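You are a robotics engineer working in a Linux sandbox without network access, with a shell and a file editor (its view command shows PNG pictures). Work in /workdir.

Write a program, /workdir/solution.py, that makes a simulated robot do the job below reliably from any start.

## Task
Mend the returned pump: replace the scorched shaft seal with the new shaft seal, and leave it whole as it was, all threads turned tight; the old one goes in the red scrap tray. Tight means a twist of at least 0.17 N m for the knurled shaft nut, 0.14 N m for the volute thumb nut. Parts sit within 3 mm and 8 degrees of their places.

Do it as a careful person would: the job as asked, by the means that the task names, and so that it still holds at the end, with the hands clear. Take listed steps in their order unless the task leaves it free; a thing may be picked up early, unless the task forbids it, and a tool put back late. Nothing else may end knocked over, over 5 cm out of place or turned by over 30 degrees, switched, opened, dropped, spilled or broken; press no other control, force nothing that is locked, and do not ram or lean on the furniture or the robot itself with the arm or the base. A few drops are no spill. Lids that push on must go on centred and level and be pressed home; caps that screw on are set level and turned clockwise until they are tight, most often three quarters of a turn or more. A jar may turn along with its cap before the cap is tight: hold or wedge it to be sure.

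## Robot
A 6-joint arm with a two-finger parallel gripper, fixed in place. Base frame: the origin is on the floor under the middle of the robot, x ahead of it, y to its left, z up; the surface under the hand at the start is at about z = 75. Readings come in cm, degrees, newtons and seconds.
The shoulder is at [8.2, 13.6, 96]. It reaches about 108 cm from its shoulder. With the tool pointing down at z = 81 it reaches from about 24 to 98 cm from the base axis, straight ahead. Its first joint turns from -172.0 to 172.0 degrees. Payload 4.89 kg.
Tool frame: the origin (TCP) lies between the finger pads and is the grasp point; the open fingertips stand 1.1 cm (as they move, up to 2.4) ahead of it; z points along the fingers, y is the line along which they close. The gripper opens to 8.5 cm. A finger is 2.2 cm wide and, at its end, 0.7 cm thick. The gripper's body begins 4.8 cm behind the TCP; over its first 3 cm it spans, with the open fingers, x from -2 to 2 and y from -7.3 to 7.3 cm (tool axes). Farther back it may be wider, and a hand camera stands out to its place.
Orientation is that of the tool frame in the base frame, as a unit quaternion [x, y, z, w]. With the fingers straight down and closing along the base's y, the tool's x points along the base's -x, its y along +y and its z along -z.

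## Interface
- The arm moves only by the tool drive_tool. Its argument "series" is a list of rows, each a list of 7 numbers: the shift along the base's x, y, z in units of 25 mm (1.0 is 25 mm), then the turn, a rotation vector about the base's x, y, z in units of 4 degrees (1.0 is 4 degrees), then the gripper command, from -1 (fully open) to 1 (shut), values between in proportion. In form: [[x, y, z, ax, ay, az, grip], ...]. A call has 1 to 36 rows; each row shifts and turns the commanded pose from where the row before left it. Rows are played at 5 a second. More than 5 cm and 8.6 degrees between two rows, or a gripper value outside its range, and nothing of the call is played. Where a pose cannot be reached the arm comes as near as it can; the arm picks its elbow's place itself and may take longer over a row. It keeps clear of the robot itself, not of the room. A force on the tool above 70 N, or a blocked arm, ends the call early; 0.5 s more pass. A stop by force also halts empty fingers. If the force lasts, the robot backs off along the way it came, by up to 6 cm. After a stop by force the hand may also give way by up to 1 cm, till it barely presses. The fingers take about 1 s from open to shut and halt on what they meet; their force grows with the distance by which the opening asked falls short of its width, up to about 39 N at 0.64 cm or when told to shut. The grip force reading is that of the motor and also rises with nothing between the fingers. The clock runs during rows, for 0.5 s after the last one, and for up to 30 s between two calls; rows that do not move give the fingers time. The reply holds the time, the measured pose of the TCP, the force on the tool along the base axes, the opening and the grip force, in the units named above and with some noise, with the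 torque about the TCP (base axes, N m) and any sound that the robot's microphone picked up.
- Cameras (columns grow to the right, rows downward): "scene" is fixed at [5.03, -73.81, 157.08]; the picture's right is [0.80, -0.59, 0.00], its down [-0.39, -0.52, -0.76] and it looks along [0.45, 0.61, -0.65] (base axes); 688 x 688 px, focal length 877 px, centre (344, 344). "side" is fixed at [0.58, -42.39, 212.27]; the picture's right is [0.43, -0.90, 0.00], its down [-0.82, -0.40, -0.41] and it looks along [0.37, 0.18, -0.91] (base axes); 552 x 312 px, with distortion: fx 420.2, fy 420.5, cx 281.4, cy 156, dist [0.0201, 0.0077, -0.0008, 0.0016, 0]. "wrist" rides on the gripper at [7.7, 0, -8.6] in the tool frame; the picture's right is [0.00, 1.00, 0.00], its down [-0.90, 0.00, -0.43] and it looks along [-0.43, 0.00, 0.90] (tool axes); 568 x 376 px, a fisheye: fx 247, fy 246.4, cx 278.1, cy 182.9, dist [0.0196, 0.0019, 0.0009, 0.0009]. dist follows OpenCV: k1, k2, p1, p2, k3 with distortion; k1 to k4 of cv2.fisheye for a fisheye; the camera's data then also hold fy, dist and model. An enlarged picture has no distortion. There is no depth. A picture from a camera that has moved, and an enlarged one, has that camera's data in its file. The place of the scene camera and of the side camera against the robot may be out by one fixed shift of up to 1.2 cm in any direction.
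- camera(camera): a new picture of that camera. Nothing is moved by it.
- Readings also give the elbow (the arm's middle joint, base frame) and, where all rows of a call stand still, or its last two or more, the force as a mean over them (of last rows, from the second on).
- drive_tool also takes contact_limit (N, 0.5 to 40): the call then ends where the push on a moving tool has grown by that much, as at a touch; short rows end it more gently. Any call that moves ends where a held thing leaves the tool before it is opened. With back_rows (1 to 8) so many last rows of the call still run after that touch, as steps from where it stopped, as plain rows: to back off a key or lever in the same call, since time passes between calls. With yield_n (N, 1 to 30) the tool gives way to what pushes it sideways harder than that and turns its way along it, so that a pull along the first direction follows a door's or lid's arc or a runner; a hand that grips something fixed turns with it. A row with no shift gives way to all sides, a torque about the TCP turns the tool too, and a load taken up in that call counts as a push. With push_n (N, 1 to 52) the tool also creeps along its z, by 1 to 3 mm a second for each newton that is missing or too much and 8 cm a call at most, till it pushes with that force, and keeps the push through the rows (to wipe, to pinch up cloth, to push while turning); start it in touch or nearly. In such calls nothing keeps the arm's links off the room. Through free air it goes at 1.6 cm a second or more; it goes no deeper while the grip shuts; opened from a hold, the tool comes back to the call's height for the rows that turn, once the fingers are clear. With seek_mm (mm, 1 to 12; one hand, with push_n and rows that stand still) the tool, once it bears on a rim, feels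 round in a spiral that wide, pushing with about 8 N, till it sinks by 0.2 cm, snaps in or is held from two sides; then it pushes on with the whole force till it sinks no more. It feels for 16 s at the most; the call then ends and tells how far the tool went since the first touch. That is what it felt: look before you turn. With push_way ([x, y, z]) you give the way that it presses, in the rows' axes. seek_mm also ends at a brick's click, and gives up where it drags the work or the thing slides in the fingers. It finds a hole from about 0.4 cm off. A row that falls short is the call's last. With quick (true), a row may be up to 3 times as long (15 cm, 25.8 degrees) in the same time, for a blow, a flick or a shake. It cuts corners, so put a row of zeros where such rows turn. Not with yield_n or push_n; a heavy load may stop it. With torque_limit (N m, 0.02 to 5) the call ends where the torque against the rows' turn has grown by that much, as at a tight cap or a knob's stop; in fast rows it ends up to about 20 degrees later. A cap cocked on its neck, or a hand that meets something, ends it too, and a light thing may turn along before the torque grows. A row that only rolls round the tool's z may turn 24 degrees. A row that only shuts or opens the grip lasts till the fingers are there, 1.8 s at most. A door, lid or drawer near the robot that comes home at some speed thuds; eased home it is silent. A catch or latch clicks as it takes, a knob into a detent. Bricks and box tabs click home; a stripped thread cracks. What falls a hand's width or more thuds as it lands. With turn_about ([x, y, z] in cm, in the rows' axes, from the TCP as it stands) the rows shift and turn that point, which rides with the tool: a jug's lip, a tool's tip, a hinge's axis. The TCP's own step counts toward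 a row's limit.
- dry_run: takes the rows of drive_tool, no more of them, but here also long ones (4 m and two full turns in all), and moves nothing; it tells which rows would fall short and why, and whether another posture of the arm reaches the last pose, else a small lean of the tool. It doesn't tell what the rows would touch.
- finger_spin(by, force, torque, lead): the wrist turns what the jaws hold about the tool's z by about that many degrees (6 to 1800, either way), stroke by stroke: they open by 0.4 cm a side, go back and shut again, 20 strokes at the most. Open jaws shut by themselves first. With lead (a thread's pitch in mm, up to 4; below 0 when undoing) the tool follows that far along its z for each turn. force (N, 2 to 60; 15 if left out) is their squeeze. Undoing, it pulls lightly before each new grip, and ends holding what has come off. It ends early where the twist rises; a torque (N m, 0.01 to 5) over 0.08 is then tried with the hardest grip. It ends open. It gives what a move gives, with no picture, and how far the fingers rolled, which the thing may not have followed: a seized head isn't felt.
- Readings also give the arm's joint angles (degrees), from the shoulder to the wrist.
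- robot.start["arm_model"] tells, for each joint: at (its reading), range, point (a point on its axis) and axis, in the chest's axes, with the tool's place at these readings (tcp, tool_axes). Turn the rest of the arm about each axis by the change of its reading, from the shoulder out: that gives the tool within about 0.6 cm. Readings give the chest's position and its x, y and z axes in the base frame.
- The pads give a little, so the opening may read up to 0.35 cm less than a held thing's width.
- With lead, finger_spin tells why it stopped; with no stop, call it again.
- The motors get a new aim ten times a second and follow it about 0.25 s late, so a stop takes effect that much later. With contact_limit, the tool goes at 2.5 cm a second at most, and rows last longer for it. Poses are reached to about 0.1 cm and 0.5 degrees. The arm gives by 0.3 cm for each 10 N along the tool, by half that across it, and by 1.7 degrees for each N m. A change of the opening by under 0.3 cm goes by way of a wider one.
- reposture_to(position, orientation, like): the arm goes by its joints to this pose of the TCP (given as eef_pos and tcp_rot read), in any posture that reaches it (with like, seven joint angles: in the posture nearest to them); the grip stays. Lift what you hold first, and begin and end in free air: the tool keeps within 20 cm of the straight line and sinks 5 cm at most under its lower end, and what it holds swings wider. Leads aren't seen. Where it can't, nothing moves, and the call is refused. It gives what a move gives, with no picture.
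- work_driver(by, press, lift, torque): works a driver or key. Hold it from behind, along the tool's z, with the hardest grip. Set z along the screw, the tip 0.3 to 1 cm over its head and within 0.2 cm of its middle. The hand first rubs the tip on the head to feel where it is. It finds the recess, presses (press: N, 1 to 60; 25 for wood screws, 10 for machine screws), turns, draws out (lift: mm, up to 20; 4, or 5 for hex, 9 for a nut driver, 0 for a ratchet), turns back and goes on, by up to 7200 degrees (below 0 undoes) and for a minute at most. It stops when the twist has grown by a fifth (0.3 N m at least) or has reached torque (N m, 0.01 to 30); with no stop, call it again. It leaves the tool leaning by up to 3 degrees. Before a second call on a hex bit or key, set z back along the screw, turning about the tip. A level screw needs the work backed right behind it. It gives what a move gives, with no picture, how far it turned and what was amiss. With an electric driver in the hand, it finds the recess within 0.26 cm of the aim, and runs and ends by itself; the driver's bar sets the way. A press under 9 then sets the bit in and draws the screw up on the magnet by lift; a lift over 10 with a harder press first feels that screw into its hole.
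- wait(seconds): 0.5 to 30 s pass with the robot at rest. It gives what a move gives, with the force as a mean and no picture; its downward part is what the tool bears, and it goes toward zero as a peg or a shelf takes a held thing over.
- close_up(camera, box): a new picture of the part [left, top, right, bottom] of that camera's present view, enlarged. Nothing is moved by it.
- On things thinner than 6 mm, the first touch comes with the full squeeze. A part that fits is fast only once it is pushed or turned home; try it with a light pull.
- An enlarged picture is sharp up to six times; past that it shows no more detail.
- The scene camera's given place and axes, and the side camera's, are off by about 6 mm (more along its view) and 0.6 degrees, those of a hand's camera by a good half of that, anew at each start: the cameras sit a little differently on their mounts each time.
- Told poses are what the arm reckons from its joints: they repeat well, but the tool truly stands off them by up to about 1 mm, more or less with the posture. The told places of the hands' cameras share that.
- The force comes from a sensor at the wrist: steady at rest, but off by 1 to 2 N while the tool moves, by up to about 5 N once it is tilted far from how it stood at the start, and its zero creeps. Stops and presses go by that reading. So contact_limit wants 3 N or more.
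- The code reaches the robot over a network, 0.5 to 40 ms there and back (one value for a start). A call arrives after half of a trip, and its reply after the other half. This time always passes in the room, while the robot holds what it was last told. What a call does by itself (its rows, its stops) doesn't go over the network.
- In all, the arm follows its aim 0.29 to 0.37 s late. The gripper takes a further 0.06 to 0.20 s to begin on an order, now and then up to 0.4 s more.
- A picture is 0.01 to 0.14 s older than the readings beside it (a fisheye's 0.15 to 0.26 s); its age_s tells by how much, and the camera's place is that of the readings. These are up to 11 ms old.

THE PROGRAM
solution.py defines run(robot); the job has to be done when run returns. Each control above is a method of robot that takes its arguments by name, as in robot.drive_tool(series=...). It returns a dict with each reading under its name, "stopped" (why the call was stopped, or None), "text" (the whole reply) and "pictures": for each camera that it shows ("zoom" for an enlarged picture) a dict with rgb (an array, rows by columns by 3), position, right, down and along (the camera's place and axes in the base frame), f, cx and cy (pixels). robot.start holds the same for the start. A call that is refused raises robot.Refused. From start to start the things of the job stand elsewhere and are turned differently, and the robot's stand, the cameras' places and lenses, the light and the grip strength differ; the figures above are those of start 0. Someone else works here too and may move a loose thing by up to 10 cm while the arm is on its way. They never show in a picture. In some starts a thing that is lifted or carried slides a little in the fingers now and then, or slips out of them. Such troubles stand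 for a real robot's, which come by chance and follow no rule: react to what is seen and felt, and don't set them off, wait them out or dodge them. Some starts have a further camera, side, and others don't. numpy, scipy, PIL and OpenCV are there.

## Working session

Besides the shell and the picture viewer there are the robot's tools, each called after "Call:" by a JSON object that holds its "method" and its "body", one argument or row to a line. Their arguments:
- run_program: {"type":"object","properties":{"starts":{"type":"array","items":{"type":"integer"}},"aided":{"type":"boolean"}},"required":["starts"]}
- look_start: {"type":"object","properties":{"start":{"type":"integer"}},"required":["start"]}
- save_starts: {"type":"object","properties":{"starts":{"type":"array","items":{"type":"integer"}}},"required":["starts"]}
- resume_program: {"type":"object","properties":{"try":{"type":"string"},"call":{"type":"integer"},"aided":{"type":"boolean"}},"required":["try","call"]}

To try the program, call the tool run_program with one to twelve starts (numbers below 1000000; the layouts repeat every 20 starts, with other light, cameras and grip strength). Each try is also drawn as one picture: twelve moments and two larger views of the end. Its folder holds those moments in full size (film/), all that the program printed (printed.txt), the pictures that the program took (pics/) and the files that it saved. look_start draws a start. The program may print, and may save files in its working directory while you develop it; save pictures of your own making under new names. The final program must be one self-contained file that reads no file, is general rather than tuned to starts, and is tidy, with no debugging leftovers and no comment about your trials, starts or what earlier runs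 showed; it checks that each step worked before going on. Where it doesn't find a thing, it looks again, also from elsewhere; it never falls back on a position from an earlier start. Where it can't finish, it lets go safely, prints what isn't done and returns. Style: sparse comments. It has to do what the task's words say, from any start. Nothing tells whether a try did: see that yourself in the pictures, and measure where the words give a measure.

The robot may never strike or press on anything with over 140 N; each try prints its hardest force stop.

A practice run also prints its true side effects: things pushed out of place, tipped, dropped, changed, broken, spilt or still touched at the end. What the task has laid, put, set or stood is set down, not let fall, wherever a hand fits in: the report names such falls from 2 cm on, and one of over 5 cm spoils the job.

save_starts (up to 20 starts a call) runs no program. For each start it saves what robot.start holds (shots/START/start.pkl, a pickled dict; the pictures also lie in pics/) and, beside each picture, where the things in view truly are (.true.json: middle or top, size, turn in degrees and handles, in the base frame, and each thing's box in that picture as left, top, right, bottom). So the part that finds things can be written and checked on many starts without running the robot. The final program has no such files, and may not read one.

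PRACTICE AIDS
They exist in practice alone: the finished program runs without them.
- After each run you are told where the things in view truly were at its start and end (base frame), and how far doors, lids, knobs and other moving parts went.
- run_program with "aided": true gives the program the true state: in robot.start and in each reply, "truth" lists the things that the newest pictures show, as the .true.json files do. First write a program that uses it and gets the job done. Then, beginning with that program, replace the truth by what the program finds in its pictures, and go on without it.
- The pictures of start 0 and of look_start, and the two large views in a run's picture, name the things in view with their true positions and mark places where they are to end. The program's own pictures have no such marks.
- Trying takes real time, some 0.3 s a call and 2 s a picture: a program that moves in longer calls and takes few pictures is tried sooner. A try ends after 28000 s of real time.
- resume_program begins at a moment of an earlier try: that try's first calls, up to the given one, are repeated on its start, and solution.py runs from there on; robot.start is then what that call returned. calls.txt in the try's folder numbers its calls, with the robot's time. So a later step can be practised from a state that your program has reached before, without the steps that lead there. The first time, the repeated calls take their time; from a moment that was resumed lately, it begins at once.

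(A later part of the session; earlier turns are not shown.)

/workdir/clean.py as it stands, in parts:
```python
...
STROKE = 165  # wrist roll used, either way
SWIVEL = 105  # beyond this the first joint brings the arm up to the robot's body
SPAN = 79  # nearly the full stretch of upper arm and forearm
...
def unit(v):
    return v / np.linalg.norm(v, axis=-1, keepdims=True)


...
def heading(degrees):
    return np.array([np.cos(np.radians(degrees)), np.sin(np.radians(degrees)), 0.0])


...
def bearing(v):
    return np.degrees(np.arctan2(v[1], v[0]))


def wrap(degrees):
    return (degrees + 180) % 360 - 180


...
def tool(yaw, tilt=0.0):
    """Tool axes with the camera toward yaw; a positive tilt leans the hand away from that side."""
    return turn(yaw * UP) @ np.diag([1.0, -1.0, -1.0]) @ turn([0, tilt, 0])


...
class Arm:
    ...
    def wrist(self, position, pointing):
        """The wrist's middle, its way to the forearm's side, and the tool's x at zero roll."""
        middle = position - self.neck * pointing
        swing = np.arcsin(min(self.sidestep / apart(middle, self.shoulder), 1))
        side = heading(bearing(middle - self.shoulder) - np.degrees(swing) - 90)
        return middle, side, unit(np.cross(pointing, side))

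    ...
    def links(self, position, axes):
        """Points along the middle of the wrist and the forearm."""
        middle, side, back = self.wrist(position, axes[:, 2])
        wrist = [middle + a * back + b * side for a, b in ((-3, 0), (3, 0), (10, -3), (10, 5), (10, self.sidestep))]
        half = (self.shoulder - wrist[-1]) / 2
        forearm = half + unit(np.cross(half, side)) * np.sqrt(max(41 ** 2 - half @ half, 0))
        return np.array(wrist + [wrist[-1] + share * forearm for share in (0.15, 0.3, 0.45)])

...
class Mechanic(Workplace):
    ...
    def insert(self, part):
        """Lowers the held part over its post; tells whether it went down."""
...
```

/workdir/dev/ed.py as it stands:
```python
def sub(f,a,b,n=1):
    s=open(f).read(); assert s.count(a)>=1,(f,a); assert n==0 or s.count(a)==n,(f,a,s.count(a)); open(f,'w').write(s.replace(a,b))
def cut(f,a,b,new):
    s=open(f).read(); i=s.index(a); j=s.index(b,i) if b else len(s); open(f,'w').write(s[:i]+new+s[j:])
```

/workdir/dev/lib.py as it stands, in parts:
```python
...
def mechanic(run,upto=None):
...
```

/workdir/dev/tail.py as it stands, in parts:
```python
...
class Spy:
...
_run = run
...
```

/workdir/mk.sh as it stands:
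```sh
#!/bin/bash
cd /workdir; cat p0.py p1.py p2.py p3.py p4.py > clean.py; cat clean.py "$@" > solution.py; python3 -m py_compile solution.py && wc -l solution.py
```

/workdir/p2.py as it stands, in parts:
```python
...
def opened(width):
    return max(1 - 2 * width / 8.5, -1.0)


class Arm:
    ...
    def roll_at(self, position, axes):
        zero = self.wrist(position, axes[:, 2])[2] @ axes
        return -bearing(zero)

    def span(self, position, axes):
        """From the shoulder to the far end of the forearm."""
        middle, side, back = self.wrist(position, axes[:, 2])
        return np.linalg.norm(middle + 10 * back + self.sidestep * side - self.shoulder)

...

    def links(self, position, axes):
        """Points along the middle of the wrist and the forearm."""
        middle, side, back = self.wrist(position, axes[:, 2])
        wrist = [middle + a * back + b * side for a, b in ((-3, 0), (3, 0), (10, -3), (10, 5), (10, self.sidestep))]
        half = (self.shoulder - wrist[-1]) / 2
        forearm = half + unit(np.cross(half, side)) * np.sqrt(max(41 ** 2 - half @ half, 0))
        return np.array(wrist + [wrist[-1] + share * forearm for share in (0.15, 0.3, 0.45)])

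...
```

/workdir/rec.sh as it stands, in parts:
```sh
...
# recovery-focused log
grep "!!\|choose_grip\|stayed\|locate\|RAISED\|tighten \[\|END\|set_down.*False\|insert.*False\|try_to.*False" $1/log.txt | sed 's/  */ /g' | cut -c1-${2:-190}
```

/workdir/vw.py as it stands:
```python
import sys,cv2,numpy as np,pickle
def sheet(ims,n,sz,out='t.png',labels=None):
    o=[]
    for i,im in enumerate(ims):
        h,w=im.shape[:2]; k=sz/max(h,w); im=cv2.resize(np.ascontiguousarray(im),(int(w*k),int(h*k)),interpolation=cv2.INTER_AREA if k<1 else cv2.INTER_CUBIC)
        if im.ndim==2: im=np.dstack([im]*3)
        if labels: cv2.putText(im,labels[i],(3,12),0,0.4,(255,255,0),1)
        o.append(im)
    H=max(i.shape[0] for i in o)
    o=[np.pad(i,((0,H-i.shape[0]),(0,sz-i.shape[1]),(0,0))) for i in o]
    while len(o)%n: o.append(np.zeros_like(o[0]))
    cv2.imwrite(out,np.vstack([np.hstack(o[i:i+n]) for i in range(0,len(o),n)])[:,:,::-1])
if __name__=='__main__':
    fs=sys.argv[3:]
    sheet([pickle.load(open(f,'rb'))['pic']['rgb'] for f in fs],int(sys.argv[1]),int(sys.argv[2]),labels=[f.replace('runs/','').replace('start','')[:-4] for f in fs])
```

Call:
{"method": "run_program", "body": {
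  "starts": [101,102,110,114,115,16,11,17],
  "aided": true
}}

```text
start 101: the program ran to its end; ended at 58 s after 38 calls; force stops 0; side effects: none; picture: runs/022_start101/film.png
truly, at the start (base frame, cm): new shaft seal middle [36.9, -57.4, 75.9], turned -169.0 degrees; pump volute middle [23.2, -62.8, 94.1], turned -135.0 degrees; volute thumb nut middle [27.9, -59.8, 95.8], turned -135.0 degrees; volute thumb nut middle [20.2, -67.5, 95.8], turned -135.0 degrees; red scrap tray top [14.8, -84.1, 75.4], turned -135.0 degrees
truly, at the end (base frame, cm): new shaft seal middle [36.9, -57.4, 75.9], turned -169.0 degrees; pump volute middle [23.2, -62.8, 94.1], turned -135.0 degrees; volute thumb nut middle [27.9, -59.8, 95.8], turned -135.0 degrees; volute thumb nut middle [20.2, -67.5, 95.8], turned -135.0 degrees; red scrap tray top [14.8, -84.1, 75.4], turned -135.0 degrees; leaflet middle [56.8, -67.9, 88.3], turned -127.0 degrees
q [-56.4, -14.0, 0.0, 86.1, 72.2, 90.0, -56.4]
ok 42.1 P([ 24.07 -63.63  75.07] z=[0. 0. 1.] yaw=-45.2 fit=0.00) P([ 36.92 -57.44  76.87] z=[0. 0. 1.] yaw=0.0 fit=0.63)
2.8 [ 47.19 -30.18  79.33] time_s: 54.2
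eef_pos: [47.21, -30.16, 79.34]
tcp_rot: [0.891, -0.111, 0.437, 0.052]
wrist_force: [-3.2, -0.1, -0.3]
torque: [0.0, -0.34, 0.11]
grip_width: 3.39
grip_force: 0.0
joint angles: [-71.6, 42.5, 0.0, 145.6, 222.7, 48.0, 136.1]
elbow: [15.71, -27.09, 127.31]
joints allow a turn about the tool's z of: [40.0, -310.0]
chest position: [-0.0, 0.0, 96.0]
chest axes: [[1.0, 0.0, 0.0], [0.0, 1.0, 0.0], [0.0, 0.0, 1.0]]
0.7 [ 48.81 -30.59  78.06] time_s: 56.1
eef_pos: [48.88, -30.64, 78.1]
tcp_rot: [0.891, -0.111, 0.437, 0.052]
wrist_force: [-3.5, 0.2, -0.8]
torque: [-0.04, -0.41, 0.08]
grip_width: 3.39
grip_force: 0.1
joint angles: [-69.1, 45.5, 0.0, 142.4, 224.2, 49.5, 138.8]
elbow: [17.39, -28.09, 125.82]
joints allow a turn about the tool's z of: [30.0, -310.0]
chest position: [-0.0, 0.0, 96.0]
chest axes: [[1.0, 0.0, 0.0], [0.0, 1.0, 0.0], [0.0, 0.0, 1.0]]
0.3 [ 49.12 -30.66  77.81] time_s: 57.0
eef_pos: [48.95, -30.64, 78.0]
tcp_rot: [0.891, -0.111, 0.437, 0.052]
wrist_force: [-3.4, 0.1, -0.8]
torque: [-0.03, -0.4, 0.08]
grip_width: 3.39
grip_force: 0.1
joint angles: [-69.0, 45.7, 0.0, 142.2, 224.4, 49.6, 139.0]
elbow: [17.6, -28.09, 125.71]
joints allow a turn about the tool's z of: [30.0, -310.0]
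chest position: [-0.0, 0.0, 96.0]
chest axes: [[1.0, 0.0, 0.0], [0.0, 1.0, 0.0], [0.0, 0.0, 1.0]]
0 [ 49.35 -30.72  77.63] time_s: 58.1
eef_pos: [48.95, -30.65, 77.99]
tcp_rot: [0.891, -0.111, 0.437, 0.052]
wrist_force: [-3.3, 0.0, -0.7]
torque: [-0.02, -0.38, 0.09]
grip_width: 3.39
grip_force: 0.2
joint angles: [-69.0, 45.7, 0.0, 142.2, 224.4, 49.6, 139.0]
elbow: [17.6, -28.09, 125.71]
joints allow a turn about the tool's z of: [30.0, -310.0]
chest position: [-0.0, 0.0, 96.0]
chest axes: [[1.0, 0.0, 0.0], [0.0, 1.0, 0.0], [0.0, 0.0, 1.0]]

start 102: the program ran to its end; ended at 47 s after 33 calls; force stops 0; side effects: none; picture: runs/022_start102/film.png
truly, at the start (base frame, cm): new shaft seal middle [43.8, -53.0, 75.9], turned -94.0 degrees; pump volute middle [26.8, -59.3, 94.1], turned -135.0 degrees; volute thumb nut middle [31.4, -56.3, 95.8], turned -135.0 degrees; volute thumb nut middle [23.8, -63.9, 95.8], turned -135.0 degrees; red scrap tray top [18.4, -80.6, 75.4], turned -135.0 degrees
truly, at the end (base frame, cm): new shaft seal middle [43.8, -53.0, 75.9], turned -94.0 degrees; pump volute middle [26.8, -59.3, 94.1], turned -135.0 degrees; volute thumb nut middle [31.4, -56.3, 95.8], turned -135.0 degrees; volute thumb nut middle [23.8, -63.9, 95.8], turned -135.0 degrees; red scrap tray top [18.4, -80.6, 75.4], turned -135.0 degrees; leaflet middle [59.5, -64.2, 88.3], turned -148.0 degrees
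q [-118.8, 46.3, 0.0, 26.5, 72.9, 90.0, -118.9]
ok 46.5 P([ 27.59 -60.17  75.09] z=[0. 0. 1.] yaw=-45.2 fit=0.00) P([ 43.88 -53.14  76.89] z=[0. 0. 1.] yaw=0.0 fit=0.59)

start 110: the program ran to its end; ended at 44 s after 33 calls; force stops 0; side effects: none; picture: runs/022_start110/film.png
truly, at the start (base frame, cm): new shaft seal middle [35.9, -46.6, 75.9], turned 160.0 degrees; pump volute middle [23.2, -55.8, 94.1], turned -135.0 degrees; knurled shaft nut middle [24.0, -56.6, 95.4], turned -135.0 degrees; volute thumb nut middle [27.8, -52.8, 95.8], turned -135.0 degrees; volute thumb nut middle [20.2, -60.4, 95.8], turned -135.0 degrees; red scrap tray top [14.8, -77.1, 75.4], turned -135.0 degrees
truly, at the end (base frame, cm): new shaft seal middle [35.9, -46.6, 75.9], turned 160.0 degrees; pump volute middle [23.2, -55.8, 94.1], turned -135.0 degrees; knurled shaft nut middle [24.0, -56.6, 95.4], turned -135.0 degrees; volute thumb nut middle [27.8, -52.8, 95.8], turned -135.0 degrees; volute thumb nut middle [20.2, -60.4, 95.8], turned -135.0 degrees; red scrap tray top [14.8, -77.1, 75.4], turned -135.0 degrees; leaflet middle [50.2, -60.3, 88.3], turned -119.0 degrees
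q [-125.6, 48.6, 0.0, 22.4, 70.9, 90.0, -125.7]
ok 43.8 P([ 24.08 -56.59  75.02] z=[0. 0. 1.] yaw=-45.0 fit=0.00) P([ 35.92 -46.72  76.82] z=[0. 0. 1.] yaw=0.0 fit=0.69)

start 114: the program ran to its end; ended at 42 s after 33 calls; force stops 0; side effects: none; picture: runs/022_start114/film.png
truly, at the start (base frame, cm): new shaft seal middle [42.1, -46.1, 75.9], turned -179.0 degrees; pump volute middle [26.8, -45.2, 94.1], turned -135.0 degrees; volute thumb nut middle [31.4, -42.2, 95.8], turned -135.0 degrees; volute thumb nut middle [23.7, -49.8, 95.8], turned -135.0 degrees; red scrap tray top [18.4, -66.5, 75.4], turned -135.0 degrees
truly, at the end (base frame, cm): new shaft seal middle [42.1, -46.1, 75.9], turned -179.0 degrees; pump volute middle [26.8, -45.2, 94.1], turned -135.0 degrees; volute thumb nut middle [31.4, -42.2, 95.8], turned -135.0 degrees; volute thumb nut middle [23.7, -49.8, 95.8], turned -135.0 degrees; red scrap tray top [18.4, -66.5, 75.4], turned -135.0 degrees; leaflet middle [60.4, -52.6, 88.3], turned -138.0 degrees
q [-116.3, 45.6, 0.0, 27.9, 73.4, 90.0, -116.3]
ok 41.5 P([ 27.57 -45.92  74.98] z=[0. 0. 1.] yaw=-44.9 fit=0.00) P([ 42.13 -46.13  76.78] z=[0. 0. 1.] yaw=0.0 fit=0.65)

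start 115: the program ran to its end; ended at 44 s after 33 calls; force stops 0; side effects: none; picture: runs/022_start115/film.png
truly, at the start (base frame, cm): new shaft seal middle [31.9, -51.1, 75.9], turned -73.0 degrees; pump volute middle [16.2, -55.8, 94.1], turned -135.0 degrees; volute thumb nut middle [20.8, -52.8, 95.8], turned -135.0 degrees; volute thumb nut middle [13.2, -60.4, 95.8], turned -135.0 degrees; red scrap tray top [7.8, -77.1, 75.4], turned -135.0 degrees
truly, at the end (base frame, cm): new shaft seal middle [31.9, -51.1, 75.9], turned -73.0 degrees; pump volute middle [16.2, -55.8, 94.1], turned -135.0 degrees; volute thumb nut middle [20.8, -52.8, 95.8], turned -135.0 degrees; volute thumb nut middle [13.2, -60.4, 95.8], turned -135.0 degrees; red scrap tray top [7.8, -77.1, 75.4], turned -135.0 degrees; leaflet middle [49.2, -62.8, 88.3], turned -129.0 degrees
q [-118.1, 46.1, 0.0, 27.0, 73.0, 90.0, -118.1]
ok 44.0 P([ 16.98 -56.53  74.96] z=[0. 0. 1.] yaw=-45.1 fit=0.00) P([ 31.93 -51.02  76.76] z=[0. 0. 1.] yaw=0.0 fit=0.65)

start 16: the program ran to its end; ended at 45 s after 33 calls; force stops 0; side effects: none; picture: runs/022_start16/film.png
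truly, at the start (base frame, cm): new shaft seal middle [41.3, -39.6, 75.9], turned 89.0 degrees; pump volute middle [23.2, -55.8, 94.1], turned -135.0 degrees; volute thumb nut middle [27.8, -52.8, 95.8], turned -135.0 degrees; volute thumb nut middle [20.2, -60.4, 95.8], turned -135.0 degrees; red scrap tray top [14.8, -77.1, 75.4], turned -135.0 degrees
truly, at the end (base frame, cm): new shaft seal middle [41.3, -39.6, 75.9], turned 89.0 degrees; pump volute middle [23.2, -55.8, 94.1], turned -135.0 degrees; volute thumb nut middle [27.8, -52.8, 95.8], turned -135.0 degrees; volute thumb nut middle [20.2, -60.4, 95.8], turned -135.0 degrees; red scrap tray top [14.8, -77.1, 75.4], turned -135.0 degrees; leaflet middle [55.4, -65.3, 88.3], turned -127.0 degrees
q [-115.6, 45.4, 0.0, 28.4, 73.6, 89.9, -115.6]
ok 44.6 P([ 24.05 -56.49  74.91] z=[0. 0. 1.] yaw=-44.9 fit=0.00) P([ 41.3  -39.49  76.71] z=[0. 0. 1.] yaw=0.0 fit=0.65)

start 11: the program ran to its end; ended at 45 s after 33 calls; force stops 0; side effects: none; picture: runs/022_start11/film.png
truly, at the start (base frame, cm): new shaft seal middle [37.5, -48.8, 75.9], turned -178.0 degrees; pump volute middle [23.2, -55.8, 94.1], turned -135.0 degrees; volute thumb nut middle [27.8, -52.8, 95.8], turned -135.0 degrees; volute thumb nut middle [20.2, -60.4, 95.8], turned -135.0 degrees; red scrap tray top [14.8, -77.1, 75.4], turned -135.0 degrees
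truly, at the end (base frame, cm): new shaft seal middle [37.5, -48.8, 75.9], turned -178.0 degrees; pump volute middle [23.2, -55.8, 94.1], turned -135.0 degrees; volute thumb nut middle [27.8, -52.8, 95.8], turned -135.0 degrees; volute thumb nut middle [20.2, -60.4, 95.8], turned -135.0 degrees; red scrap tray top [14.8, -77.1, 75.4], turned -135.0 degrees; leaflet middle [56.1, -57.1, 88.3], turned -139.0 degrees
q [-112.9, 9.1, 0.0, 69.0, 78.1, 90.0, -112.9]
ok 45.1 P([ 24.04 -56.58  75.  ] z=[0. 0. 1.] yaw=-45.0 fit=0.00) P([ 37.63 -48.82  76.8 ] z=[0. 0. 1.] yaw=0.0 fit=0.67)

start 17: the program ran to its end; ended at 44 s after 33 calls; force stops 0; side effects: none; picture: runs/022_start17/film.png
truly, at the start (base frame, cm): new shaft seal middle [34.8, -53.4, 75.9], turned -144.0 degrees; pump volute middle [19.7, -52.2, 94.1], turned -135.0 degrees; volute thumb nut middle [24.3, -49.2, 95.8], turned -135.0 degrees; volute thumb nut middle [16.7, -56.9, 95.8], turned -135.0 degrees; red scrap tray top [11.3, -73.5, 75.4], turned -135.0 degrees
truly, at the end (base frame, cm): new shaft seal middle [34.8, -53.4, 75.9], turned -144.0 degrees; pump volute middle [19.7, -52.2, 94.1], turned -135.0 degrees; volute thumb nut middle [24.3, -49.2, 95.8], turned -135.0 degrees; volute thumb nut middle [16.7, -56.9, 95.8], turned -135.0 degrees; red scrap tray top [11.3, -73.5, 75.4], turned -135.0 degrees; leaflet middle [46.1, -64.3, 88.3], turned -142.0 degrees
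q [-115.0, 5.8, 0.0, 77.9, 83.7, 90.0, -115.1]
ok 43.9 P([ 20.5  -53.03  74.97] z=[0. 0. 1.] yaw=-45.1 fit=0.00) P([ 34.74 -53.39  76.77] z=[0. 0. 1.] yaw=0.0 fit=0.65)
```

```bash
cd /workdir/dev && cat > t10.py <<'E'
from lib import *
m=mechanic('022_start101')
a=m.arm
st=a.robot.start; am=st['arm_model']
for k in am: print(k, am[k])
p=np.array([48.95,-30.65,77.99]); ax=tool(-14,52.5)
L=a.links(p,ax); print(L)
middle,side,back=a.wrist(p,ax[:,2])
f=unit(L[-1]-L[4]); print(f,back,np.degrees(np.arccos(f@back)), np.degrees(np.arccos(side@ax[:,2])))
print(L[4]+f*39.2)
E
python3 t10.py
```

```text
at [-75.34, -8.69, 0.0, 86.26, 77.57, 90.02, -75.33]
range [[-170.0, 170.0], [-95.0, 112.0], [0.0, 0.0], [2.0, 164.0], [-66.0, 273.0], [-170.0, 170.0], [-175.0, 175.0]]
point [[6.0, 0.0, 0.0], [19.35, 3.49, 0.0], [19.35, 3.49, 0.0], [5.05, 6.39, 42.01], [14.74, -30.65, 50.45], [27.03, -27.43, 50.45], [29.55, -37.11, 40.45]]
axis [[0.0, 0.0, 1.0], [0.9675, 0.253, 0.0], [0.0, 0.0, 0.0], [0.9675, 0.253, 0.0], [-0.9675, -0.253, 0.0], [-0.253, 0.9675, 0.0001], [-0.0004, 0.0, -1.0]]
slides [False, False, False, False, False, False, False]
tcp [29.55, -37.11, 26.24]
tool_axes [[-1.0, 0.0002, 0.0004], [0.0002, 1.0, 0.0], [-0.0004, 0.0, -1.0]]
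[[ 31.17 -28.25  94.52]
 [ 29.45 -23.76  90.93]
 [ 30.25 -17.45  86.74]
 [ 22.78 -20.31  86.74]
 [ 14.94 -23.32  86.74]
 [ 14.99 -23.46  92.89]
 [ 15.04 -23.59  99.04]
 [ 15.1  -23.73 105.19]]
[ 0.01 -0.02  1.  ] [-0.29  0.75 -0.6 ] 128.13219401347487 130.54231628786428
[ 15.27 -24.19 125.93]
```

```bash
cd /workdir && cat > dev/e3.py <<'E'
import sys; sys.path.insert(0,'dev')
from ed import *
cut('p2.py','    def span(','    def links(','''    def stretch(self, position, axes):
        """From the shoulder to the far end of the forearm."""
        middle, side, back = self.wrist(position, axes[:, 2])
        return middle + 10 * back + self.sidestep * side - self.shoulder

    def reaches(self, position, axes):
        stretch, side = self.stretch(position, axes), self.wrist(position, axes[:, 2])[1]
        off_stand = stretch[2] > -7 or np.hypot(*stretch[:2]) > 32
        return (22 < np.linalg.norm(stretch) < SPAN and off_stand and abs(wrap(bearing(side) + 90)) < SWIVEL
                and abs(self.roll_at(position, axes)) < STROKE + 3)

    def within_reach(self, position, axes):
        """The position, drawn toward the shoulder as far as the arm needs."""
        nearer = [position + step * heading(bearing(self.shoulder - position)) for step in range(30)]
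        return next((p for p in nearer if np.linalg.norm(self.stretch(p, axes)) < SPAN), position)

''')
E
python3 dev/e3.py; cat > dev/stress.py <<'E'


_M = []
_init = Mechanic.__init__
def _init2(self, robot):
    _M.append(self); _init(self, robot)
Mechanic.__init__ = _init2
_drops = Counter()
class Butter:
    def __init__(s, r):
        s.r = r; s.start = r.start; s.Refused = r.Refused
        s.rng = np.random.default_rng(int(r.start['pictures']['wrist']['rgb'].sum()))
    def __getattr__(s, n): return getattr(s.r, n)
    def drive_tool(s, series, **k):
        m = _M[-1]
        rows = np.array(series)
        moving = np.nonzero(np.abs(rows[:, :3]).max(1) > 0.2)[0]
        if m.held and m.arm.held_width and not k and len(moving) >= 5:
            key = (m.held.name, m.new_seal.fitted)
            p = 0.2 if m.held.kind.pitch else 0.65
            if _drops[key] < 2 and s.rng.random() < p:
                _drops[key] += 1
                i = int(s.rng.choice(moving[:-1]))
                rows = rows[:i + 2].copy(); rows[i:, 6] = opened(m.arm.held_width + 0.8)
                r = s.r.drive_tool(series=rows.tolist())
                L('   !! FORCED', m.held.name, Spy.calls, r['time_s'], r['eef_pos'], ((np.array(r['eef_pos']) - m.pump.origin) @ m.pump.axes).round(0))
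                return s.r.drive_tool(series=[[0] * 6 + [1.0]] * 3)
        return s.r.drive_tool(series=series, **k)
def run(robot):
    try:
        m=Arm(robot).mount; L('LEVER', (m.origin @ m.axes).round(3).tolist()); _run(Butter(Spy(robot)))
    except Exception:
        L(traceback.format_exc()); print(traceback.format_exc()[-600:])
E
./mk.sh dev/tail.py dev/stress.py; cp p?.py bak/
```

```text
1560 solution.py
```

Call:
{"method": "run_program", "body": {
  "starts": [122,130,134,135,132,136,131,137,126,138,139,123],
  "aided": true
}}

```text
start 122: the program ran to its end; ended at 477 s after 281 calls; force stops 0; side effects: sr seal old was dropped, not set down; scorched shaft seal was let fall 24 cm into its place; picture: runs/023_start122/film.png
truly, at the start (base frame, cm): new shaft seal middle [43.8, -53.0, 75.9], turned -94.0 degrees; pump volute middle [26.8, -59.3, 94.1], turned -135.0 degrees; knurled shaft nut middle [27.6, -60.1, 95.4], turned -135.0 degrees; volute thumb nut middle [31.4, -56.3, 95.8], turned -135.0 degrees; volute thumb nut middle [23.8, -63.9, 95.8], turned -135.0 degrees; red scrap tray top [18.4, -80.6, 75.4], turned -135.0 degrees
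truly, at the end (base frame, cm): new shaft seal middle [43.8, -53.0, 75.9], turned -94.0 degrees; open impeller middle [13.4, -65.8, 75.9], turned -134.0 degrees; pump volute middle [45.1, -35.2, 78.1], turned -135.0 degrees; knurled shaft nut middle [34.6, -44.6, 75.8], turned -113.0 degrees; volute thumb nut middle [54.4, -27.5, 75.8], turned -118.0 degrees; volute thumb nut middle [60.0, -33.2, 75.8], turned -46.0 degrees; scorched shaft seal middle [46.0, -85.7, 75.9], turned -142.0 degrees; red scrap tray top [18.4, -80.6, 75.4], turned -135.0 degrees; red scrap tray middle [18.4, -80.6, 76.7], turned -135.0 degrees; leaflet middle [59.5, -64.2, 88.3], turned -148.0 degrees
Stopped: the scorched seal lies where the hand can't get at it. Not done: put the scorched seal in the scrap tray; fit the new seal; fit the impeller; fit the shaft nut; tighten the shaft nut; fit the volute; fit the left thumb nut; fit the right thumb nut; tighten the thumb nuts.

start 130: the program ran to its end; ended at 667 s after 290 calls; force stops 0; side effects: none; picture: runs/023_start130/film.png
truly, at the start (base frame, cm): new shaft seal middle [35.9, -46.6, 75.9], turned 160.0 degrees; pump volute middle [23.2, -55.8, 94.1], turned -135.0 degrees; volute thumb nut middle [27.8, -52.8, 95.8], turned -135.0 degrees; volute thumb nut middle [20.2, -60.4, 95.8], turned -135.0 degrees; red scrap tray top [14.8, -77.1, 75.4], turned -135.0 degrees
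truly, at the end (base frame, cm): new shaft seal middle [35.9, -46.6, 75.9], turned 160.0 degrees; open impeller middle [24.0, -56.6, 93.7], turned -135.0 degrees; pump volute middle [43.5, -27.2, 78.1], turned -151.0 degrees; knurled shaft nut middle [24.0, -56.6, 95.4], turned -135.0 degrees; volute thumb nut middle [50.9, -24.1, 75.8], turned -119.0 degrees; volute thumb nut middle [56.5, -29.7, 75.8], turned -105.0 degrees; red scrap tray top [14.8, -77.1, 75.4], turned -135.0 degrees; leaflet middle [50.2, -60.3, 88.3], turned -119.0 degrees; red scrap tray middle [14.8, -77.1, 76.7], turned -135.0 degrees
Stopped: the volute was not found. Not done: take off the volute; take off the shaft nut; take off the impeller; put the scorched seal in the scrap tray; fit the new seal; fit the impeller; fit the shaft nut; tighten the shaft nut; fit the volute; fit the left thumb nut; fit the right thumb nut; tighten the thumb nuts.

start 134: the program ran to its end; ended at 501 s after 250 calls; force stops 0; side effects: sr shaft nut on the floor; picture: runs/023_start134/film.png
truly, at the start (base frame, cm): new shaft seal middle [42.1, -46.1, 75.9], turned -179.0 degrees; pump volute middle [26.8, -45.2, 94.1], turned -135.0 degrees; knurled shaft nut middle [27.6, -46.0, 95.4], turned -135.0 degrees; volute thumb nut middle [31.4, -42.2, 95.8], turned -135.0 degrees; volute thumb nut middle [23.7, -49.8, 95.8], turned -135.0 degrees; red scrap tray top [18.4, -66.5, 75.4], turned -135.0 degrees; leaflet middle [60.4, -52.6, 88.3], turned -138.0 degrees
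truly, at the end (base frame, cm): new shaft seal middle [42.1, -46.1, 75.9], turned -179.0 degrees; open impeller middle [27.6, -46.0, 93.7], turned -135.0 degrees; pump volute middle [45.2, -21.1, 78.1], turned -135.0 degrees; volute thumb nut middle [54.5, -13.4, 75.8], turned -119.0 degrees; volute thumb nut middle [60.2, -19.1, 75.8], turned -112.0 degrees; scorched shaft seal middle [27.6, -46.0, 91.9], turned -135.0 degrees; red scrap tray top [18.4, -66.5, 75.4], turned -135.0 degrees
Stopped: the shaft nut could not be picked up. Not done: take off the shaft nut; take off the impeller; put the scorched seal in the scrap tray; fit the new seal; fit the impeller; fit the shaft nut; tighten the shaft nut; fit the volute; fit the left thumb nut; fit the right thumb nut; tighten the thumb nuts.

start 135: the program ran to its end; ended at 650 s after 363 calls; force stops 0; side effects: none; picture: runs/023_start135/film.png
truly, at the start (base frame, cm): new shaft seal middle [31.9, -51.1, 75.9], turned -73.0 degrees; pump volute middle [16.1, -55.8, 94.1], turned -135.0 degrees; volute thumb nut middle [20.8, -52.8, 95.8], turned -135.0 degrees; volute thumb nut middle [13.1, -60.4, 95.8], turned -135.0 degrees; red scrap tray top [7.8, -77.1, 75.4], turned -135.0 degrees
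truly, at the end (base frame, cm): new shaft seal middle [31.9, -51.1, 75.9], turned -73.0 degrees; open impeller middle [18.2, -1.1, 5.5], turned -171.0 degrees; pump volute middle [35.2, -31.7, 78.1], turned -153.0 degrees; knurled shaft nut middle [24.1, -41.0, 75.8], turned -101.0 degrees; volute thumb nut middle [43.9, -24.1, 75.8], turned -106.0 degrees; volute thumb nut middle [49.5, -29.7, 75.8], turned -27.0 degrees; scorched shaft seal middle [16.9, -56.6, 91.9], turned -135.0 degrees; red scrap tray top [7.8, -77.1, 75.4], turned -135.0 degrees
Stopped: the impeller could not be picked up. Not done: take off the impeller; put the scorched seal in the scrap tray; fit the new seal; fit the impeller; fit the shaft nut; tighten the shaft nut; fit the volute; fit the left thumb nut; fit the right thumb nut; tighten the thumb nuts.

start 132: the program ran to its end; ended at 407 s after 190 calls; force stops 0; side effects: none; picture: runs/023_start132/film.png
truly, at the start (base frame, cm): new shaft seal middle [34.5, -81.9, 75.9], turned 75.0 degrees; pump volute middle [26.7, -66.4, 94.1], turned -135.0 degrees; volute thumb nut middle [31.4, -63.4, 95.8], turned -135.0 degrees; volute thumb nut middle [23.7, -71.0, 95.8], turned -135.0 degrees; red scrap tray top [18.4, -87.7, 75.4], turned -135.0 degrees
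truly, at the end (base frame, cm): new shaft seal middle [34.5, -81.9, 75.9], turned 75.0 degrees; open impeller middle [27.6, -67.2, 93.7], turned -135.0 degrees; pump volute middle [73.7, -10.6, 78.0], turned -22.0 degrees; knurled shaft nut middle [27.6, -67.2, 95.4], turned -135.0 degrees; volute thumb nut middle [54.4, -34.6, 75.8], turned -118.0 degrees; volute thumb nut middle [60.1, -40.3, 75.8], turned -109.0 degrees; red scrap tray top [18.4, -87.7, 75.4], turned -135.0 degrees; red scrap tray middle [18.4, -87.7, 76.7], turned -135.0 degrees; leaflet middle [60.9, -68.0, 88.3], turned -139.0 degrees
Stopped: the volute was not found. Not done: take off the volute; take off the shaft nut; take off the impeller; put the scorched seal in the scrap tray; fit the new seal; fit the impeller; fit the shaft nut; tighten the shaft nut; fit the volute; fit the left thumb nut; fit the right thumb nut; tighten the thumb nuts.

start 136: the program ran to its end; ended at 709 s after 413 calls; force stops 0; side effects: sr seal old was dropped, not set down; scorched shaft seal was let fall 21 cm into its place; picture: runs/023_start136/film.png
truly, at the start (base frame, cm): new shaft seal middle [41.3, -39.6, 75.9], turned 89.0 degrees; pump volute middle [23.2, -55.8, 94.1], turned -135.0 degrees; volute thumb nut middle [27.8, -52.8, 95.8], turned -135.0 degrees; volute thumb nut middle [20.2, -60.4, 95.8], turned -135.0 degrees; red scrap tray top [14.8, -77.1, 75.4], turned -135.0 degrees
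truly, at the end (base frame, cm): new shaft seal middle [16.1, -33.1, 76.3], turned 56.0 degrees; open impeller middle [38.2, -48.1, 75.9], turned -135.0 degrees; pump volute middle [58.7, -14.7, 78.1], turned -135.0 degrees; knurled shaft nut middle [32.5, -39.7, 75.8], turned -111.0 degrees; volute thumb nut middle [50.9, -24.1, 75.8], turned -116.0 degrees; volute thumb nut middle [56.6, -29.8, 75.8], turned -105.0 degrees; scorched shaft seal middle [14.8, -77.1, 76.3], turned -150.0 degrees; red scrap tray top [14.8, -77.1, 75.4], turned -135.0 degrees; red scrap tray middle [14.8, -77.1, 76.7], turned -135.0 degrees; leaflet middle [55.4, -65.3, 88.3], turned -127.0 degrees
Stopped: the new seal lies where the hand can't get at it. Not done: fit the new seal; fit the impeller; fit the shaft nut; tighten the shaft nut; fit the volute; fit the left thumb nut; fit the right thumb nut; tighten the thumb nuts.

start 131: the program ran to its end; ended at 479 s after 229 calls; force stops 0; side effects: none; picture: runs/023_start131/film.png
truly, at the start (base frame, cm): new shaft seal middle [37.5, -48.8, 75.9], turned -178.0 degrees; pump volute middle [23.2, -55.8, 94.1], turned -135.0 degrees; volute thumb nut middle [27.8, -52.8, 95.8], turned -135.0 degrees; volute thumb nut middle [20.2, -60.4, 95.8], turned -135.0 degrees; red scrap tray top [14.8, -77.1, 75.4], turned -135.0 degrees
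truly, at the end (base frame, cm): new shaft seal middle [37.5, -48.8, 75.9], turned -178.0 degrees; open impeller middle [24.0, -56.6, 93.7], turned -135.0 degrees; pump volute middle [36.8, -48.7, 78.1], turned -162.0 degrees; knurled shaft nut middle [24.0, -56.6, 95.4], turned -135.0 degrees; volute thumb nut middle [50.9, -24.0, 75.8], turned -151.0 degrees; volute thumb nut middle [56.5, -29.6, 75.8], turned -105.0 degrees; red scrap tray top [14.8, -77.1, 75.4], turned -135.0 degrees; red scrap tray middle [14.8, -77.1, 76.7], turned -135.0 degrees; leaflet middle [56.1, -57.1, 88.3], turned -139.0 degrees
Stopped: the volute was not found. Not done: take off the volute; take off the shaft nut; take off the impeller; put the scorched seal in the scrap tray; fit the new seal; fit the impeller; fit the shaft nut; tighten the shaft nut; fit the volute; fit the left thumb nut; fit the right thumb nut; tighten the thumb nuts.

start 137: the program ran to its end; ended at 509 s after 248 calls; force stops 0; side effects: none; picture: runs/023_start137/film.png
truly, at the start (base frame, cm): new shaft seal middle [34.8, -53.4, 75.9], turned -144.0 degrees; pump volute middle [19.7, -52.2, 94.1], turned -135.0 degrees; knurled shaft nut middle [20.5, -53.0, 95.4], turned -135.0 degrees; volute thumb nut middle [24.3, -49.2, 95.8], turned -135.0 degrees; volute thumb nut middle [16.7, -56.9, 95.8], turned -135.0 degrees; red scrap tray top [11.3, -73.5, 75.4], turned -135.0 degrees
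truly, at the end (base frame, cm): new shaft seal middle [34.8, -53.4, 75.9], turned -144.0 degrees; open impeller middle [20.5, -53.0, 93.7], turned -135.0 degrees; pump volute middle [38.4, -23.3, 78.1], turned 163.0 degrees; knurled shaft nut middle [20.5, -53.0, 95.4], turned -135.0 degrees; volute thumb nut middle [47.3, -20.5, 75.8], turned -54.0 degrees; volute thumb nut middle [53.0, -26.1, 75.8], turned -100.0 degrees; scorched shaft seal middle [20.5, -53.0, 91.9], turned -135.0 degrees; red scrap tray top [11.3, -73.5, 75.4], turned -135.0 degrees
Stopped: the volute could not be picked up. Not done: take off the volute; take off the shaft nut; take off the impeller; put the scorched seal in the scrap tray; fit the new seal; fit the impeller; fit the shaft nut; tighten the shaft nut; fit the volute; fit the left thumb nut; fit the right thumb nut; tighten the thumb nuts.

start 126: the program ran to its end; ended at 594 s after 276 calls; force stops 0; side effects: none; picture: runs/023_start126/film.png
truly, at the start (base frame, cm): new shaft seal middle [33.6, -40.0, 75.9], turned -139.0 degrees; pump volute middle [19.7, -52.2, 94.1], turned -135.0 degrees; volute thumb nut middle [24.3, -49.2, 95.8], turned -135.0 degrees; volute thumb nut middle [16.7, -56.9, 95.8], turned -135.0 degrees; red scrap tray top [11.3, -73.5, 75.4], turned -135.0 degrees; leaflet middle [46.3, -51.9, 88.3], turned -130.0 degrees
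truly, at the end (base frame, cm): new shaft seal middle [33.6, -40.0, 75.9], turned -139.0 degrees; open impeller middle [20.5, -53.0, 93.7], turned -135.0 degrees; pump volute middle [20.9, -52.8, 95.8], turned -134.0 degrees; volute thumb nut middle [47.4, -20.5, 75.8], turned -110.0 degrees; volute thumb nut middle [55.9, -23.3, 75.8], turned -16.0 degrees; red scrap tray top [11.3, -73.5, 75.4], turned -135.0 degrees; leaflet middle [46.3, -51.9, 88.3], turned -130.0 degrees; red scrap tray middle [11.3, -73.5, 76.7], turned -135.0 degrees
Stopped: the volute was not found. Not done: take off the volute; take off the shaft nut; take off the impeller; put the scorched seal in the scrap tray; fit the new seal; fit the impeller; fit the shaft nut; tighten the shaft nut; fit the volute; fit the left thumb nut; fit the right thumb nut; tighten the thumb nuts.

start 138: the program ran to its end; ended at 541 s after 301 calls; force stops 0; side effects: sr seal old was dropped, not set down; scorched shaft seal was let fall 8 cm into its place; picture: runs/023_start138/film.png
truly, at the start (base frame, cm): new shaft seal middle [25.7, -56.0, 75.9], turned -59.0 degrees; pump volute middle [16.2, -62.8, 94.1], turned -135.0 degrees; knurled shaft nut middle [17.0, -63.6, 95.4], turned -135.0 degrees; volute thumb nut middle [20.8, -59.8, 95.8], turned -135.0 degrees; volute thumb nut middle [13.2, -67.5, 95.8], turned -135.0 degrees; red scrap tray top [7.8, -84.1, 75.4], turned -135.0 degrees
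truly, at the end (base frame, cm): new shaft seal middle [25.7, -56.0, 75.9], turned -59.0 degrees; open impeller middle [35.4, -53.7, 75.9], turned -136.0 degrees; pump volute middle [34.5, -38.7, 78.1], turned -135.0 degrees; knurled shaft nut middle [24.0, -48.1, 75.8], turned -101.0 degrees; volute thumb nut middle [43.9, -31.1, 75.8], turned -105.0 degrees; volute thumb nut middle [49.5, -36.7, 75.8], turned -98.0 degrees; scorched shaft seal middle [15.4, -66.6, 91.9], turned -135.0 degrees; red scrap tray top [7.8, -84.1, 75.4], turned -135.0 degrees; red scrap tray middle [7.8, -84.1, 76.7], turned -135.0 degrees
Stopped: the scorched seal lies where the hand can't get at it. Not done: put the scorched seal in the scrap tray; fit the new seal; fit the impeller; fit the shaft nut; tighten the shaft nut; fit the volute; fit the left thumb nut; fit the right thumb nut; tighten the thumb nuts.

start 139: the program ran to its end; ended at 260 s after 147 calls; force stops 0; side effects: none; picture: runs/023_start139/film.png
truly, at the start (base frame, cm): new shaft seal middle [46.3, -45.8, 75.9], turned -42.0 degrees; pump volute middle [33.8, -59.3, 94.1], turned -135.0 degrees; knurled shaft nut middle [34.6, -60.1, 95.4], turned -135.0 degrees; volute thumb nut middle [38.5, -56.3, 95.8], turned -135.0 degrees; volute thumb nut middle [30.8, -63.9, 95.8], turned -135.0 degrees; red scrap tray top [24.2, -70.4, 75.4], turned -22.0 degrees
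truly, at the end (base frame, cm): new shaft seal middle [46.3, -45.8, 75.9], turned -42.0 degrees; pump volute middle [33.9, -59.3, 94.1], turned -135.0 degrees; knurled shaft nut middle [34.6, -60.1, 95.4], turned -135.0 degrees; volute thumb nut middle [61.5, -27.7, 75.8], turned -121.0 degrees; volute thumb nut middle [37.9, -58.3, 95.8], turned -20.0 degrees; red scrap tray top [24.2, -70.4, 75.4], turned -22.0 degrees; red scrap tray middle [24.2, -70.4, 76.7], turned -22.0 degrees; leaflet middle [60.8, -70.0, 88.3], turned -140.0 degrees
Stopped: the right thumb nut lies where the hand can't get at it. Not done: take off the right thumb nut; take off the volute; take off the shaft nut; take off the impeller; put the scorched seal in the scrap tray; fit the new seal; fit the impeller; fit the shaft nut; tighten the shaft nut; fit the volute; fit the left thumb nut; fit the right thumb nut; tighten the thumb nuts.

start 123: the program ran to its end; ended at 669 s after 376 calls; force stops 0; side effects: sr seal old was dropped, not set down; sr volute was dropped, not set down; sr impeller was dropped, not set down; scorched shaft seal was let fall 24 cm into its place; picture: runs/023_start123/film.png
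truly, at the start (base frame, cm): new shaft seal middle [26.6, -43.2, 75.9], turned -17.0 degrees; pump volute middle [19.7, -52.2, 94.1], turned -135.0 degrees; knurled shaft nut middle [20.5, -53.0, 95.4], turned -135.0 degrees; volute thumb nut middle [24.3, -49.2, 95.8], turned -135.0 degrees; volute thumb nut middle [16.7, -56.9, 95.8], turned -135.0 degrees; red scrap tray top [11.3, -73.5, 75.4], turned -135.0 degrees; leaflet middle [52.1, -59.3, 88.3], turned -133.0 degrees; cable hank middle [75.6, -68.6, 111.5], turned 45.0 degrees; cable hank middle [65.0, -79.2, 115.5], turned 45.0 degrees
truly, at the end (base frame, cm): new shaft seal middle [26.6, -43.2, 75.9], turned -17.0 degrees; open impeller middle [36.1, -43.1, 75.9], turned 56.0 degrees; pump volute middle [38.1, -28.2, 78.1], turned -135.0 degrees; knurled shaft nut middle [26.2, -36.1, 75.8], turned -104.0 degrees; volute thumb nut middle [47.4, -20.5, 75.8], turned -111.0 degrees; volute thumb nut middle [53.0, -26.1, 75.8], turned -101.0 degrees; scorched shaft seal middle [17.4, -63.5, 75.9], turned 19.0 degrees; red scrap tray top [11.1, -73.7, 75.4], turned -133.0 degrees; red scrap tray middle [11.1, -73.7, 76.7], turned -133.0 degrees; cable hank middle [65.0, -79.2, 115.5], turned 45.0 degrees
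Stopped: the scorched seal lies where the hand can't get at it. Not done: put the scorched seal in the scrap tray; fit the new seal; fit the impeller; fit the shaft nut; tighten the shaft nut; fit the volute; fit the left thumb nut; fit the right thumb nut; tighten the thumb nuts.
```

```bash
cd /workdir; for s in 130 131 132 137 126; do echo == $s; grep "FORCED\|left the\|choose_grip\|stayed\|locate\|RAISED\|examine\|on_post \[volute\|close_on" runs/023_start$s/log.txt | sed 's/  */ /g' | awk '/FORCED volute/{f=1} f' | cut -c1-170 | (head -22; echo ...; tail -4); done
```

```text
== 130
 !! FORCED volute 149 274.9 [29.09, -49.99, 106.02] [-1. 8. 31.]
 set_down [[ 42.48 -32.52 75.04] R(135,0)] RAISED Dropped 
 try_to_remove [volute] RAISED Dropped 
 [290 c158 p29] on_post [volute] -> None 
 [294 c161 p31] examine [volute [ 1.66 -44.89 75.04] 3.233] -> P([ 3.18 -48.84 76.65] z=[-0.39 -0.22 -0.89] yaw=167.5 fit=0.44) 
 [294 c161 p31] locate [volute] -> None 
 [294 c161 p31] choose_grip [volute []] -> G(gain0 w7.05 ang158 o[ 0.15 -0.15 -4.81] relR(-145,4)) 
 [305 c164 p32] examine [volute [ 4.4 -48.16 75.04]] -> P([ 2.18 -49.42 76.52] z=[-0.65 -0.33 -0.69] yaw=159.1 fit=0.47) 
 [305 c164 p32] stayed [volute] -> False 
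 [305 c164 p32] choose_grip [volute []] -> G(gain1 w7.05 ang135 o[ 0.28 -0.28 -4.69] relR(0,45)) 
 [312 c167 p33] examine [volute [ 4.18 -48.4 75.04]] -> P([ 2.14 -49.38 76.54] z=[-0.65 -0.33 -0.69] yaw=159.2 fit=0.43) 
 [312 c167 p33] stayed [volute] -> True 
 [324 c174 p34] close_on [volute P([ 2.14 -49.38 76.54] z=[-0.65 -0.33 -0.69] yaw=159.2 fit=0.43) 7.05] -> True 
 !! FORCED volute 175 326.2 [12.71, -44.82, 85.4] [-16. 0. 10.]
 set_down [[ 42.48 -32.52 75.04] R(-150,45)] RAISED Dropped 
 fetch [volute] RAISED Dropped 
 try_to_remove [volute] RAISED Dropped 
 [343 c184 p36] on_post [volute] -> None 
 [346 c187 p38] examine [volute [ 8.1 -49.01 75.04] 3.233] -> P([ 4.6 -48.23 76.49] z=[-0.72 0.04 -0.69] yaw=129.2 fit=0.43) 
 [346 c187 p38] locate [volute] -> None 
 [346 c187 p38] choose_grip [volute []] -> G(gain1 w7.05 ang135 o[ 0.34 -0.2 -4.69] relR(0,45)) 
 [356 c190 p39] examine [volute [ 6.85 -48.35 75.04]] -> P([ 4.61 -48.29 76.59] z=[-0.72 0.03 -0.69] yaw=129.1 fit=0.44) 
...
 locate [volute] RAISED Stuck the volute was not found
 pick [volute] RAISED Stuck the volute was not found
 fetch [volute] RAISED Stuck the volute was not found
 try_to_remove [volute] RAISED Stuck the volute was not found
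== 131
 !! FORCED volute 181 321.3 [35.64, -41.13, 105.92] [-3. 19. 31.]
 set_down [[ 42.36 -32.45 75. ] R(135,0)] RAISED Dropped 
 try_to_remove [volute] RAISED Dropped 
 [336 c190 p31] on_post [volute] -> None 
 [340 c193 p33] examine [volute [ -9.36 -52.83 75. ] 3.233] -> None 
 [340 c194 p34] examine [volute [47.79 3.87 75. ] 3.233] -> None 
 [350 c197 p36] examine [volute [ 22.59 -20.28 75. ] 3.233] -> None 
 [350 c198 p37] examine [volute [ -9.36 -50.28 75. ] 3.233] -> None 
 [350 c199 p38] examine [volute [ 0.54 -42.63 75. ] 3.233] -> None 
 [350 c200 p39] examine [volute [45.39 3.87 75. ] 3.233] -> None 
 [376 c205 p42] examine [volute [37.44 -6.63 75. ] 3.233] -> None 
 [376 c206 p43] examine [volute [ 48.84 -25.53 75. ] 3.233] -> None 
 [388 c209 p45] examine [volute [ 4.14 -40.08 75. ] 3.233] -> None 
 [396 c212 p47] examine [volute [ 49.59 -25.98 75. ] 3.233] -> None 
 [405 c215 p49] examine [volute [ 24.99 -19.23 75. ] 3.233] -> None 
 [405 c216 p50] examine [volute [ 40.14 -49.38 75. ] 3.233] -> None 
 [405 c217 p51] examine [volute [ 34.29 -45.63 75. ] 3.233] -> None 
 [405 c218 p52] examine [volute [ 48.09 -26.13 75. ] 3.233] -> None 
 [424 c220 p53] examine [volute [ 24.03 -56.53 91. ] 4.5] -> None 
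 [424 c221 p54] examine [volute [ 24.03 -56.53 93. ] 4.5] -> None 
 [443 c223 p55] examine [volute [ 24.03 -56.53 91. ] 4.5] -> None 
 [443 c224 p56] examine [volute [ 24.03 -56.53 93. ] 4.5] -> None 
...
== 132
 !! FORCED volute 148 268.6 [32.58, -60.62, 105.97] [-1. 8. 31.]
 set_down [[ 45.94 -43.17 74.99] R(135,0)] RAISED Dropped 
 try_to_remove [volute] RAISED Dropped 
 [283 c157 p29] on_post [volute] -> None 
 [287 c160 p31] examine [volute [ 28.52 -28.37 74.99] 3.233] -> None 
 [287 c161 p32] examine [volute [ 0.47 -56.42 74.99] 3.233] -> None 
 [287 c162 p33] examine [volute [-12.43 -67.67 74.99] 3.233] -> None 
 [287 c163 p34] examine [volute [ 40.07 -15.62 74.99] 3.233] -> None 
 [305 c166 p36] examine [volute [ 41.42 -15.62 74.99] 3.233] -> None 
 [305 c167 p37] examine [volute [-12.43 -72.17 74.99] 3.233] -> None 
 [305 c168 p38] examine [volute [ 52.52 -36.17 74.99] 3.233] -> None 
 [305 c169 p39] examine [volute [ 57.92 -41.57 74.99] 3.233] -> None 
 [328 c172 p41] examine [volute [ -5.68 -64.82 74.99] 3.233] -> None 
 [328 c173 p42] examine [volute [ 44.72 -15.62 74.99] 3.233] -> None 
 [341 c178 p45] examine [volute [ 9.02 -49.67 74.99] 3.233] -> None 
 [341 c179 p46] examine [volute [ 35.27 -79.07 74.99] 3.233] -> None 
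 [353 c181 p47] examine [volute [ 27.53 -67.2 90.99] 4.5] -> None 
 [353 c182 p48] examine [volute [ 27.53 -67.2 92.99] 4.5] -> None 
 [372 c184 p49] examine [volute [ 27.53 -67.2 90.99] 4.5] -> None 
 [372 c185 p50] examine [volute [ 27.53 -67.2 92.99] 4.5] -> None 
 [392 c187 p51] examine [volute [ 27.53 -67.2 90.99] 4.5] -> None 
 [392 c188 p52] examine [volute [ 27.53 -67.2 92.99] 4.5] -> None 
...
== 137
 !! FORCED volute 172 289.9 [38.9, -28.98, 105.96] [-4. 30. 31.]
 set_down [[ 38.87 -28.96 75.02] R(135,0)] RAISED Dropped 
 try_to_remove [volute] RAISED Dropped 
 [305 c181 p35] on_post [volute] -> None 
 [309 c184 p37] examine [volute [ 48.18 -44. 75.02] 3.233] -> P([ 47.47 -42.78 75.91] z=[-0.28 0.45 -0.85] yaw=119.1 fit=0.48) 
 [309 c184 p37] locate [volute] -> None 
 [309 c184 p37] choose_grip [volute []] -> G(gain1 w7.05 ang120 o[ 0.46 -0.12 -4.58] relR(0,-30)) 
 [321 c187 p38] examine [volute [ 48.33 -44.18 75.02]] -> P([ 47.38 -42.72 76.06] z=[-0.29 0.45 -0.85] yaw=118.4 fit=0.51) 
 [321 c187 p38] stayed [volute] -> True 
 [334 c194 p39] close_on [volute P([ 47.38 -42.72 76.06] z=[-0.29 0.45 -0.85] yaw=118.4 fit=0.51) 7.05] -> True 
 [357 c202 p40] examine [volute [ 38.8 -28.96 75.02] 3.626666666666667] -> None 
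 [364 c205 p42] examine [volute [ 38.95 -22.06 75.02] 3.233] -> None 
 [364 c206 p43] examine [volute [46.9 9.14 75.02] 3.233] -> None 
 [364 c207 p44] examine [volute [ -6.2 -45.01 75.02] 3.233] -> None 
 [380 c210 p46] examine [volute [ 38.35 -22.81 75.02] 3.233] -> P([ 38.62 -22.33 74.37] z=[-0.02 -0.01 -1. ] yaw=72.5 fit=0.54) 
 [380 c210 p46] locate [volute] -> None 
 [380 c210 p46] choose_grip [volute []] -> G(gain1 w7.05 ang128 o[-0.44 0. -4.64] relR(0,-38)) 
 [391 c213 p47] examine [volute [ 38.67 -22.3 75.02]] -> P([ 38.12 -17.79 74.23] z=[-0.21 0.56 -0.8 ] yaw=92.8 fit=0.41) 
 [391 c213 p47] stayed [volute] -> False 
 [391 c213 p47] choose_grip [volute []] -> G(gain1 w7.05 ang112 o[ 0.51 -0. -4.51] relR(0,-22)) 
 [403 c216 p48] examine [volute [ 38.77 -19.54 75.02]] -> None 
 [403 c216 p48] stayed [volute] -> False 
...
== 126
 !! FORCED volute 191 336.2 [20.49, -52.97, 105.96] [-0. 0. 31.]
 set_down [[ 38.89 -29.03 75.01] R(135,0)] RAISED Dropped 
 try_to_remove [volute] RAISED Dropped 
 [350 c200 p39] on_post [volute] -> None 
 [354 c203 p41] examine [volute [29.49 -7.97 75.01] 3.233] -> P([ 31.83 -14.43 80.89] z=[ 0.66 -0.68 -0.32] yaw=-8.1 fit=0.55) 
 [354 c203 p41] locate [volute] -> None 
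 [354 c203 p41] choose_grip [volute []] -> G(gain1 w4.4 ang75 o[ 1.17 0.31 -0.38] relR(0,-39)) 
 [365 c206 p42] examine [volute [ 29.79 -12.31 75.01]] -> None 
 [365 c206 p42] stayed [volute] -> False 
 [371 c209 p44] examine [volute [ 1.74 -35.71 75.01] 3.233] -> None 
 [371 c210 p45] examine [volute [62.79 24.59 75.01] 3.233] -> None 
 [382 c213 p47] examine [volute [47.34 9.14 75.01] 3.233] -> None 
 [382 c214 p48] examine [volute [-15.21 -51.01 75.01] 3.233] -> None 
 [393 c217 p50] examine [volute [ 23.04 -12.61 75.01] 3.233] -> None 
 [393 c218 p51] examine [volute [44.19 8.54 75.01] 3.233] -> None 
 [393 c219 p52] examine [volute [ -5.61 -41.56 75.01] 3.233] -> None 
 [393 c220 p53] examine [volute [-15.21 -48.61 75.01] 3.233] -> None 
 [413 c223 p55] examine [volute [ 2.79 -57.31 75.01] 3.233] -> None 
 [420 c226 p57] examine [volute [32.79 -5.26 75.01] 3.233] -> P([35.45 -8.96 76.77] z=[ 0.68 -0.66 -0.33] yaw=-134.1 fit=0.51) 
 [420 c226 p57] locate [volute] -> None 
 [420 c226 p57] choose_grip [volute []] -> G(gain1 w4.4 ang52 o[-0. -1.27 -0.12] relR(0,-40)) 
 [432 c229 p58] examine [volute [33.35 -6.92 75.01]] -> None 
...
```

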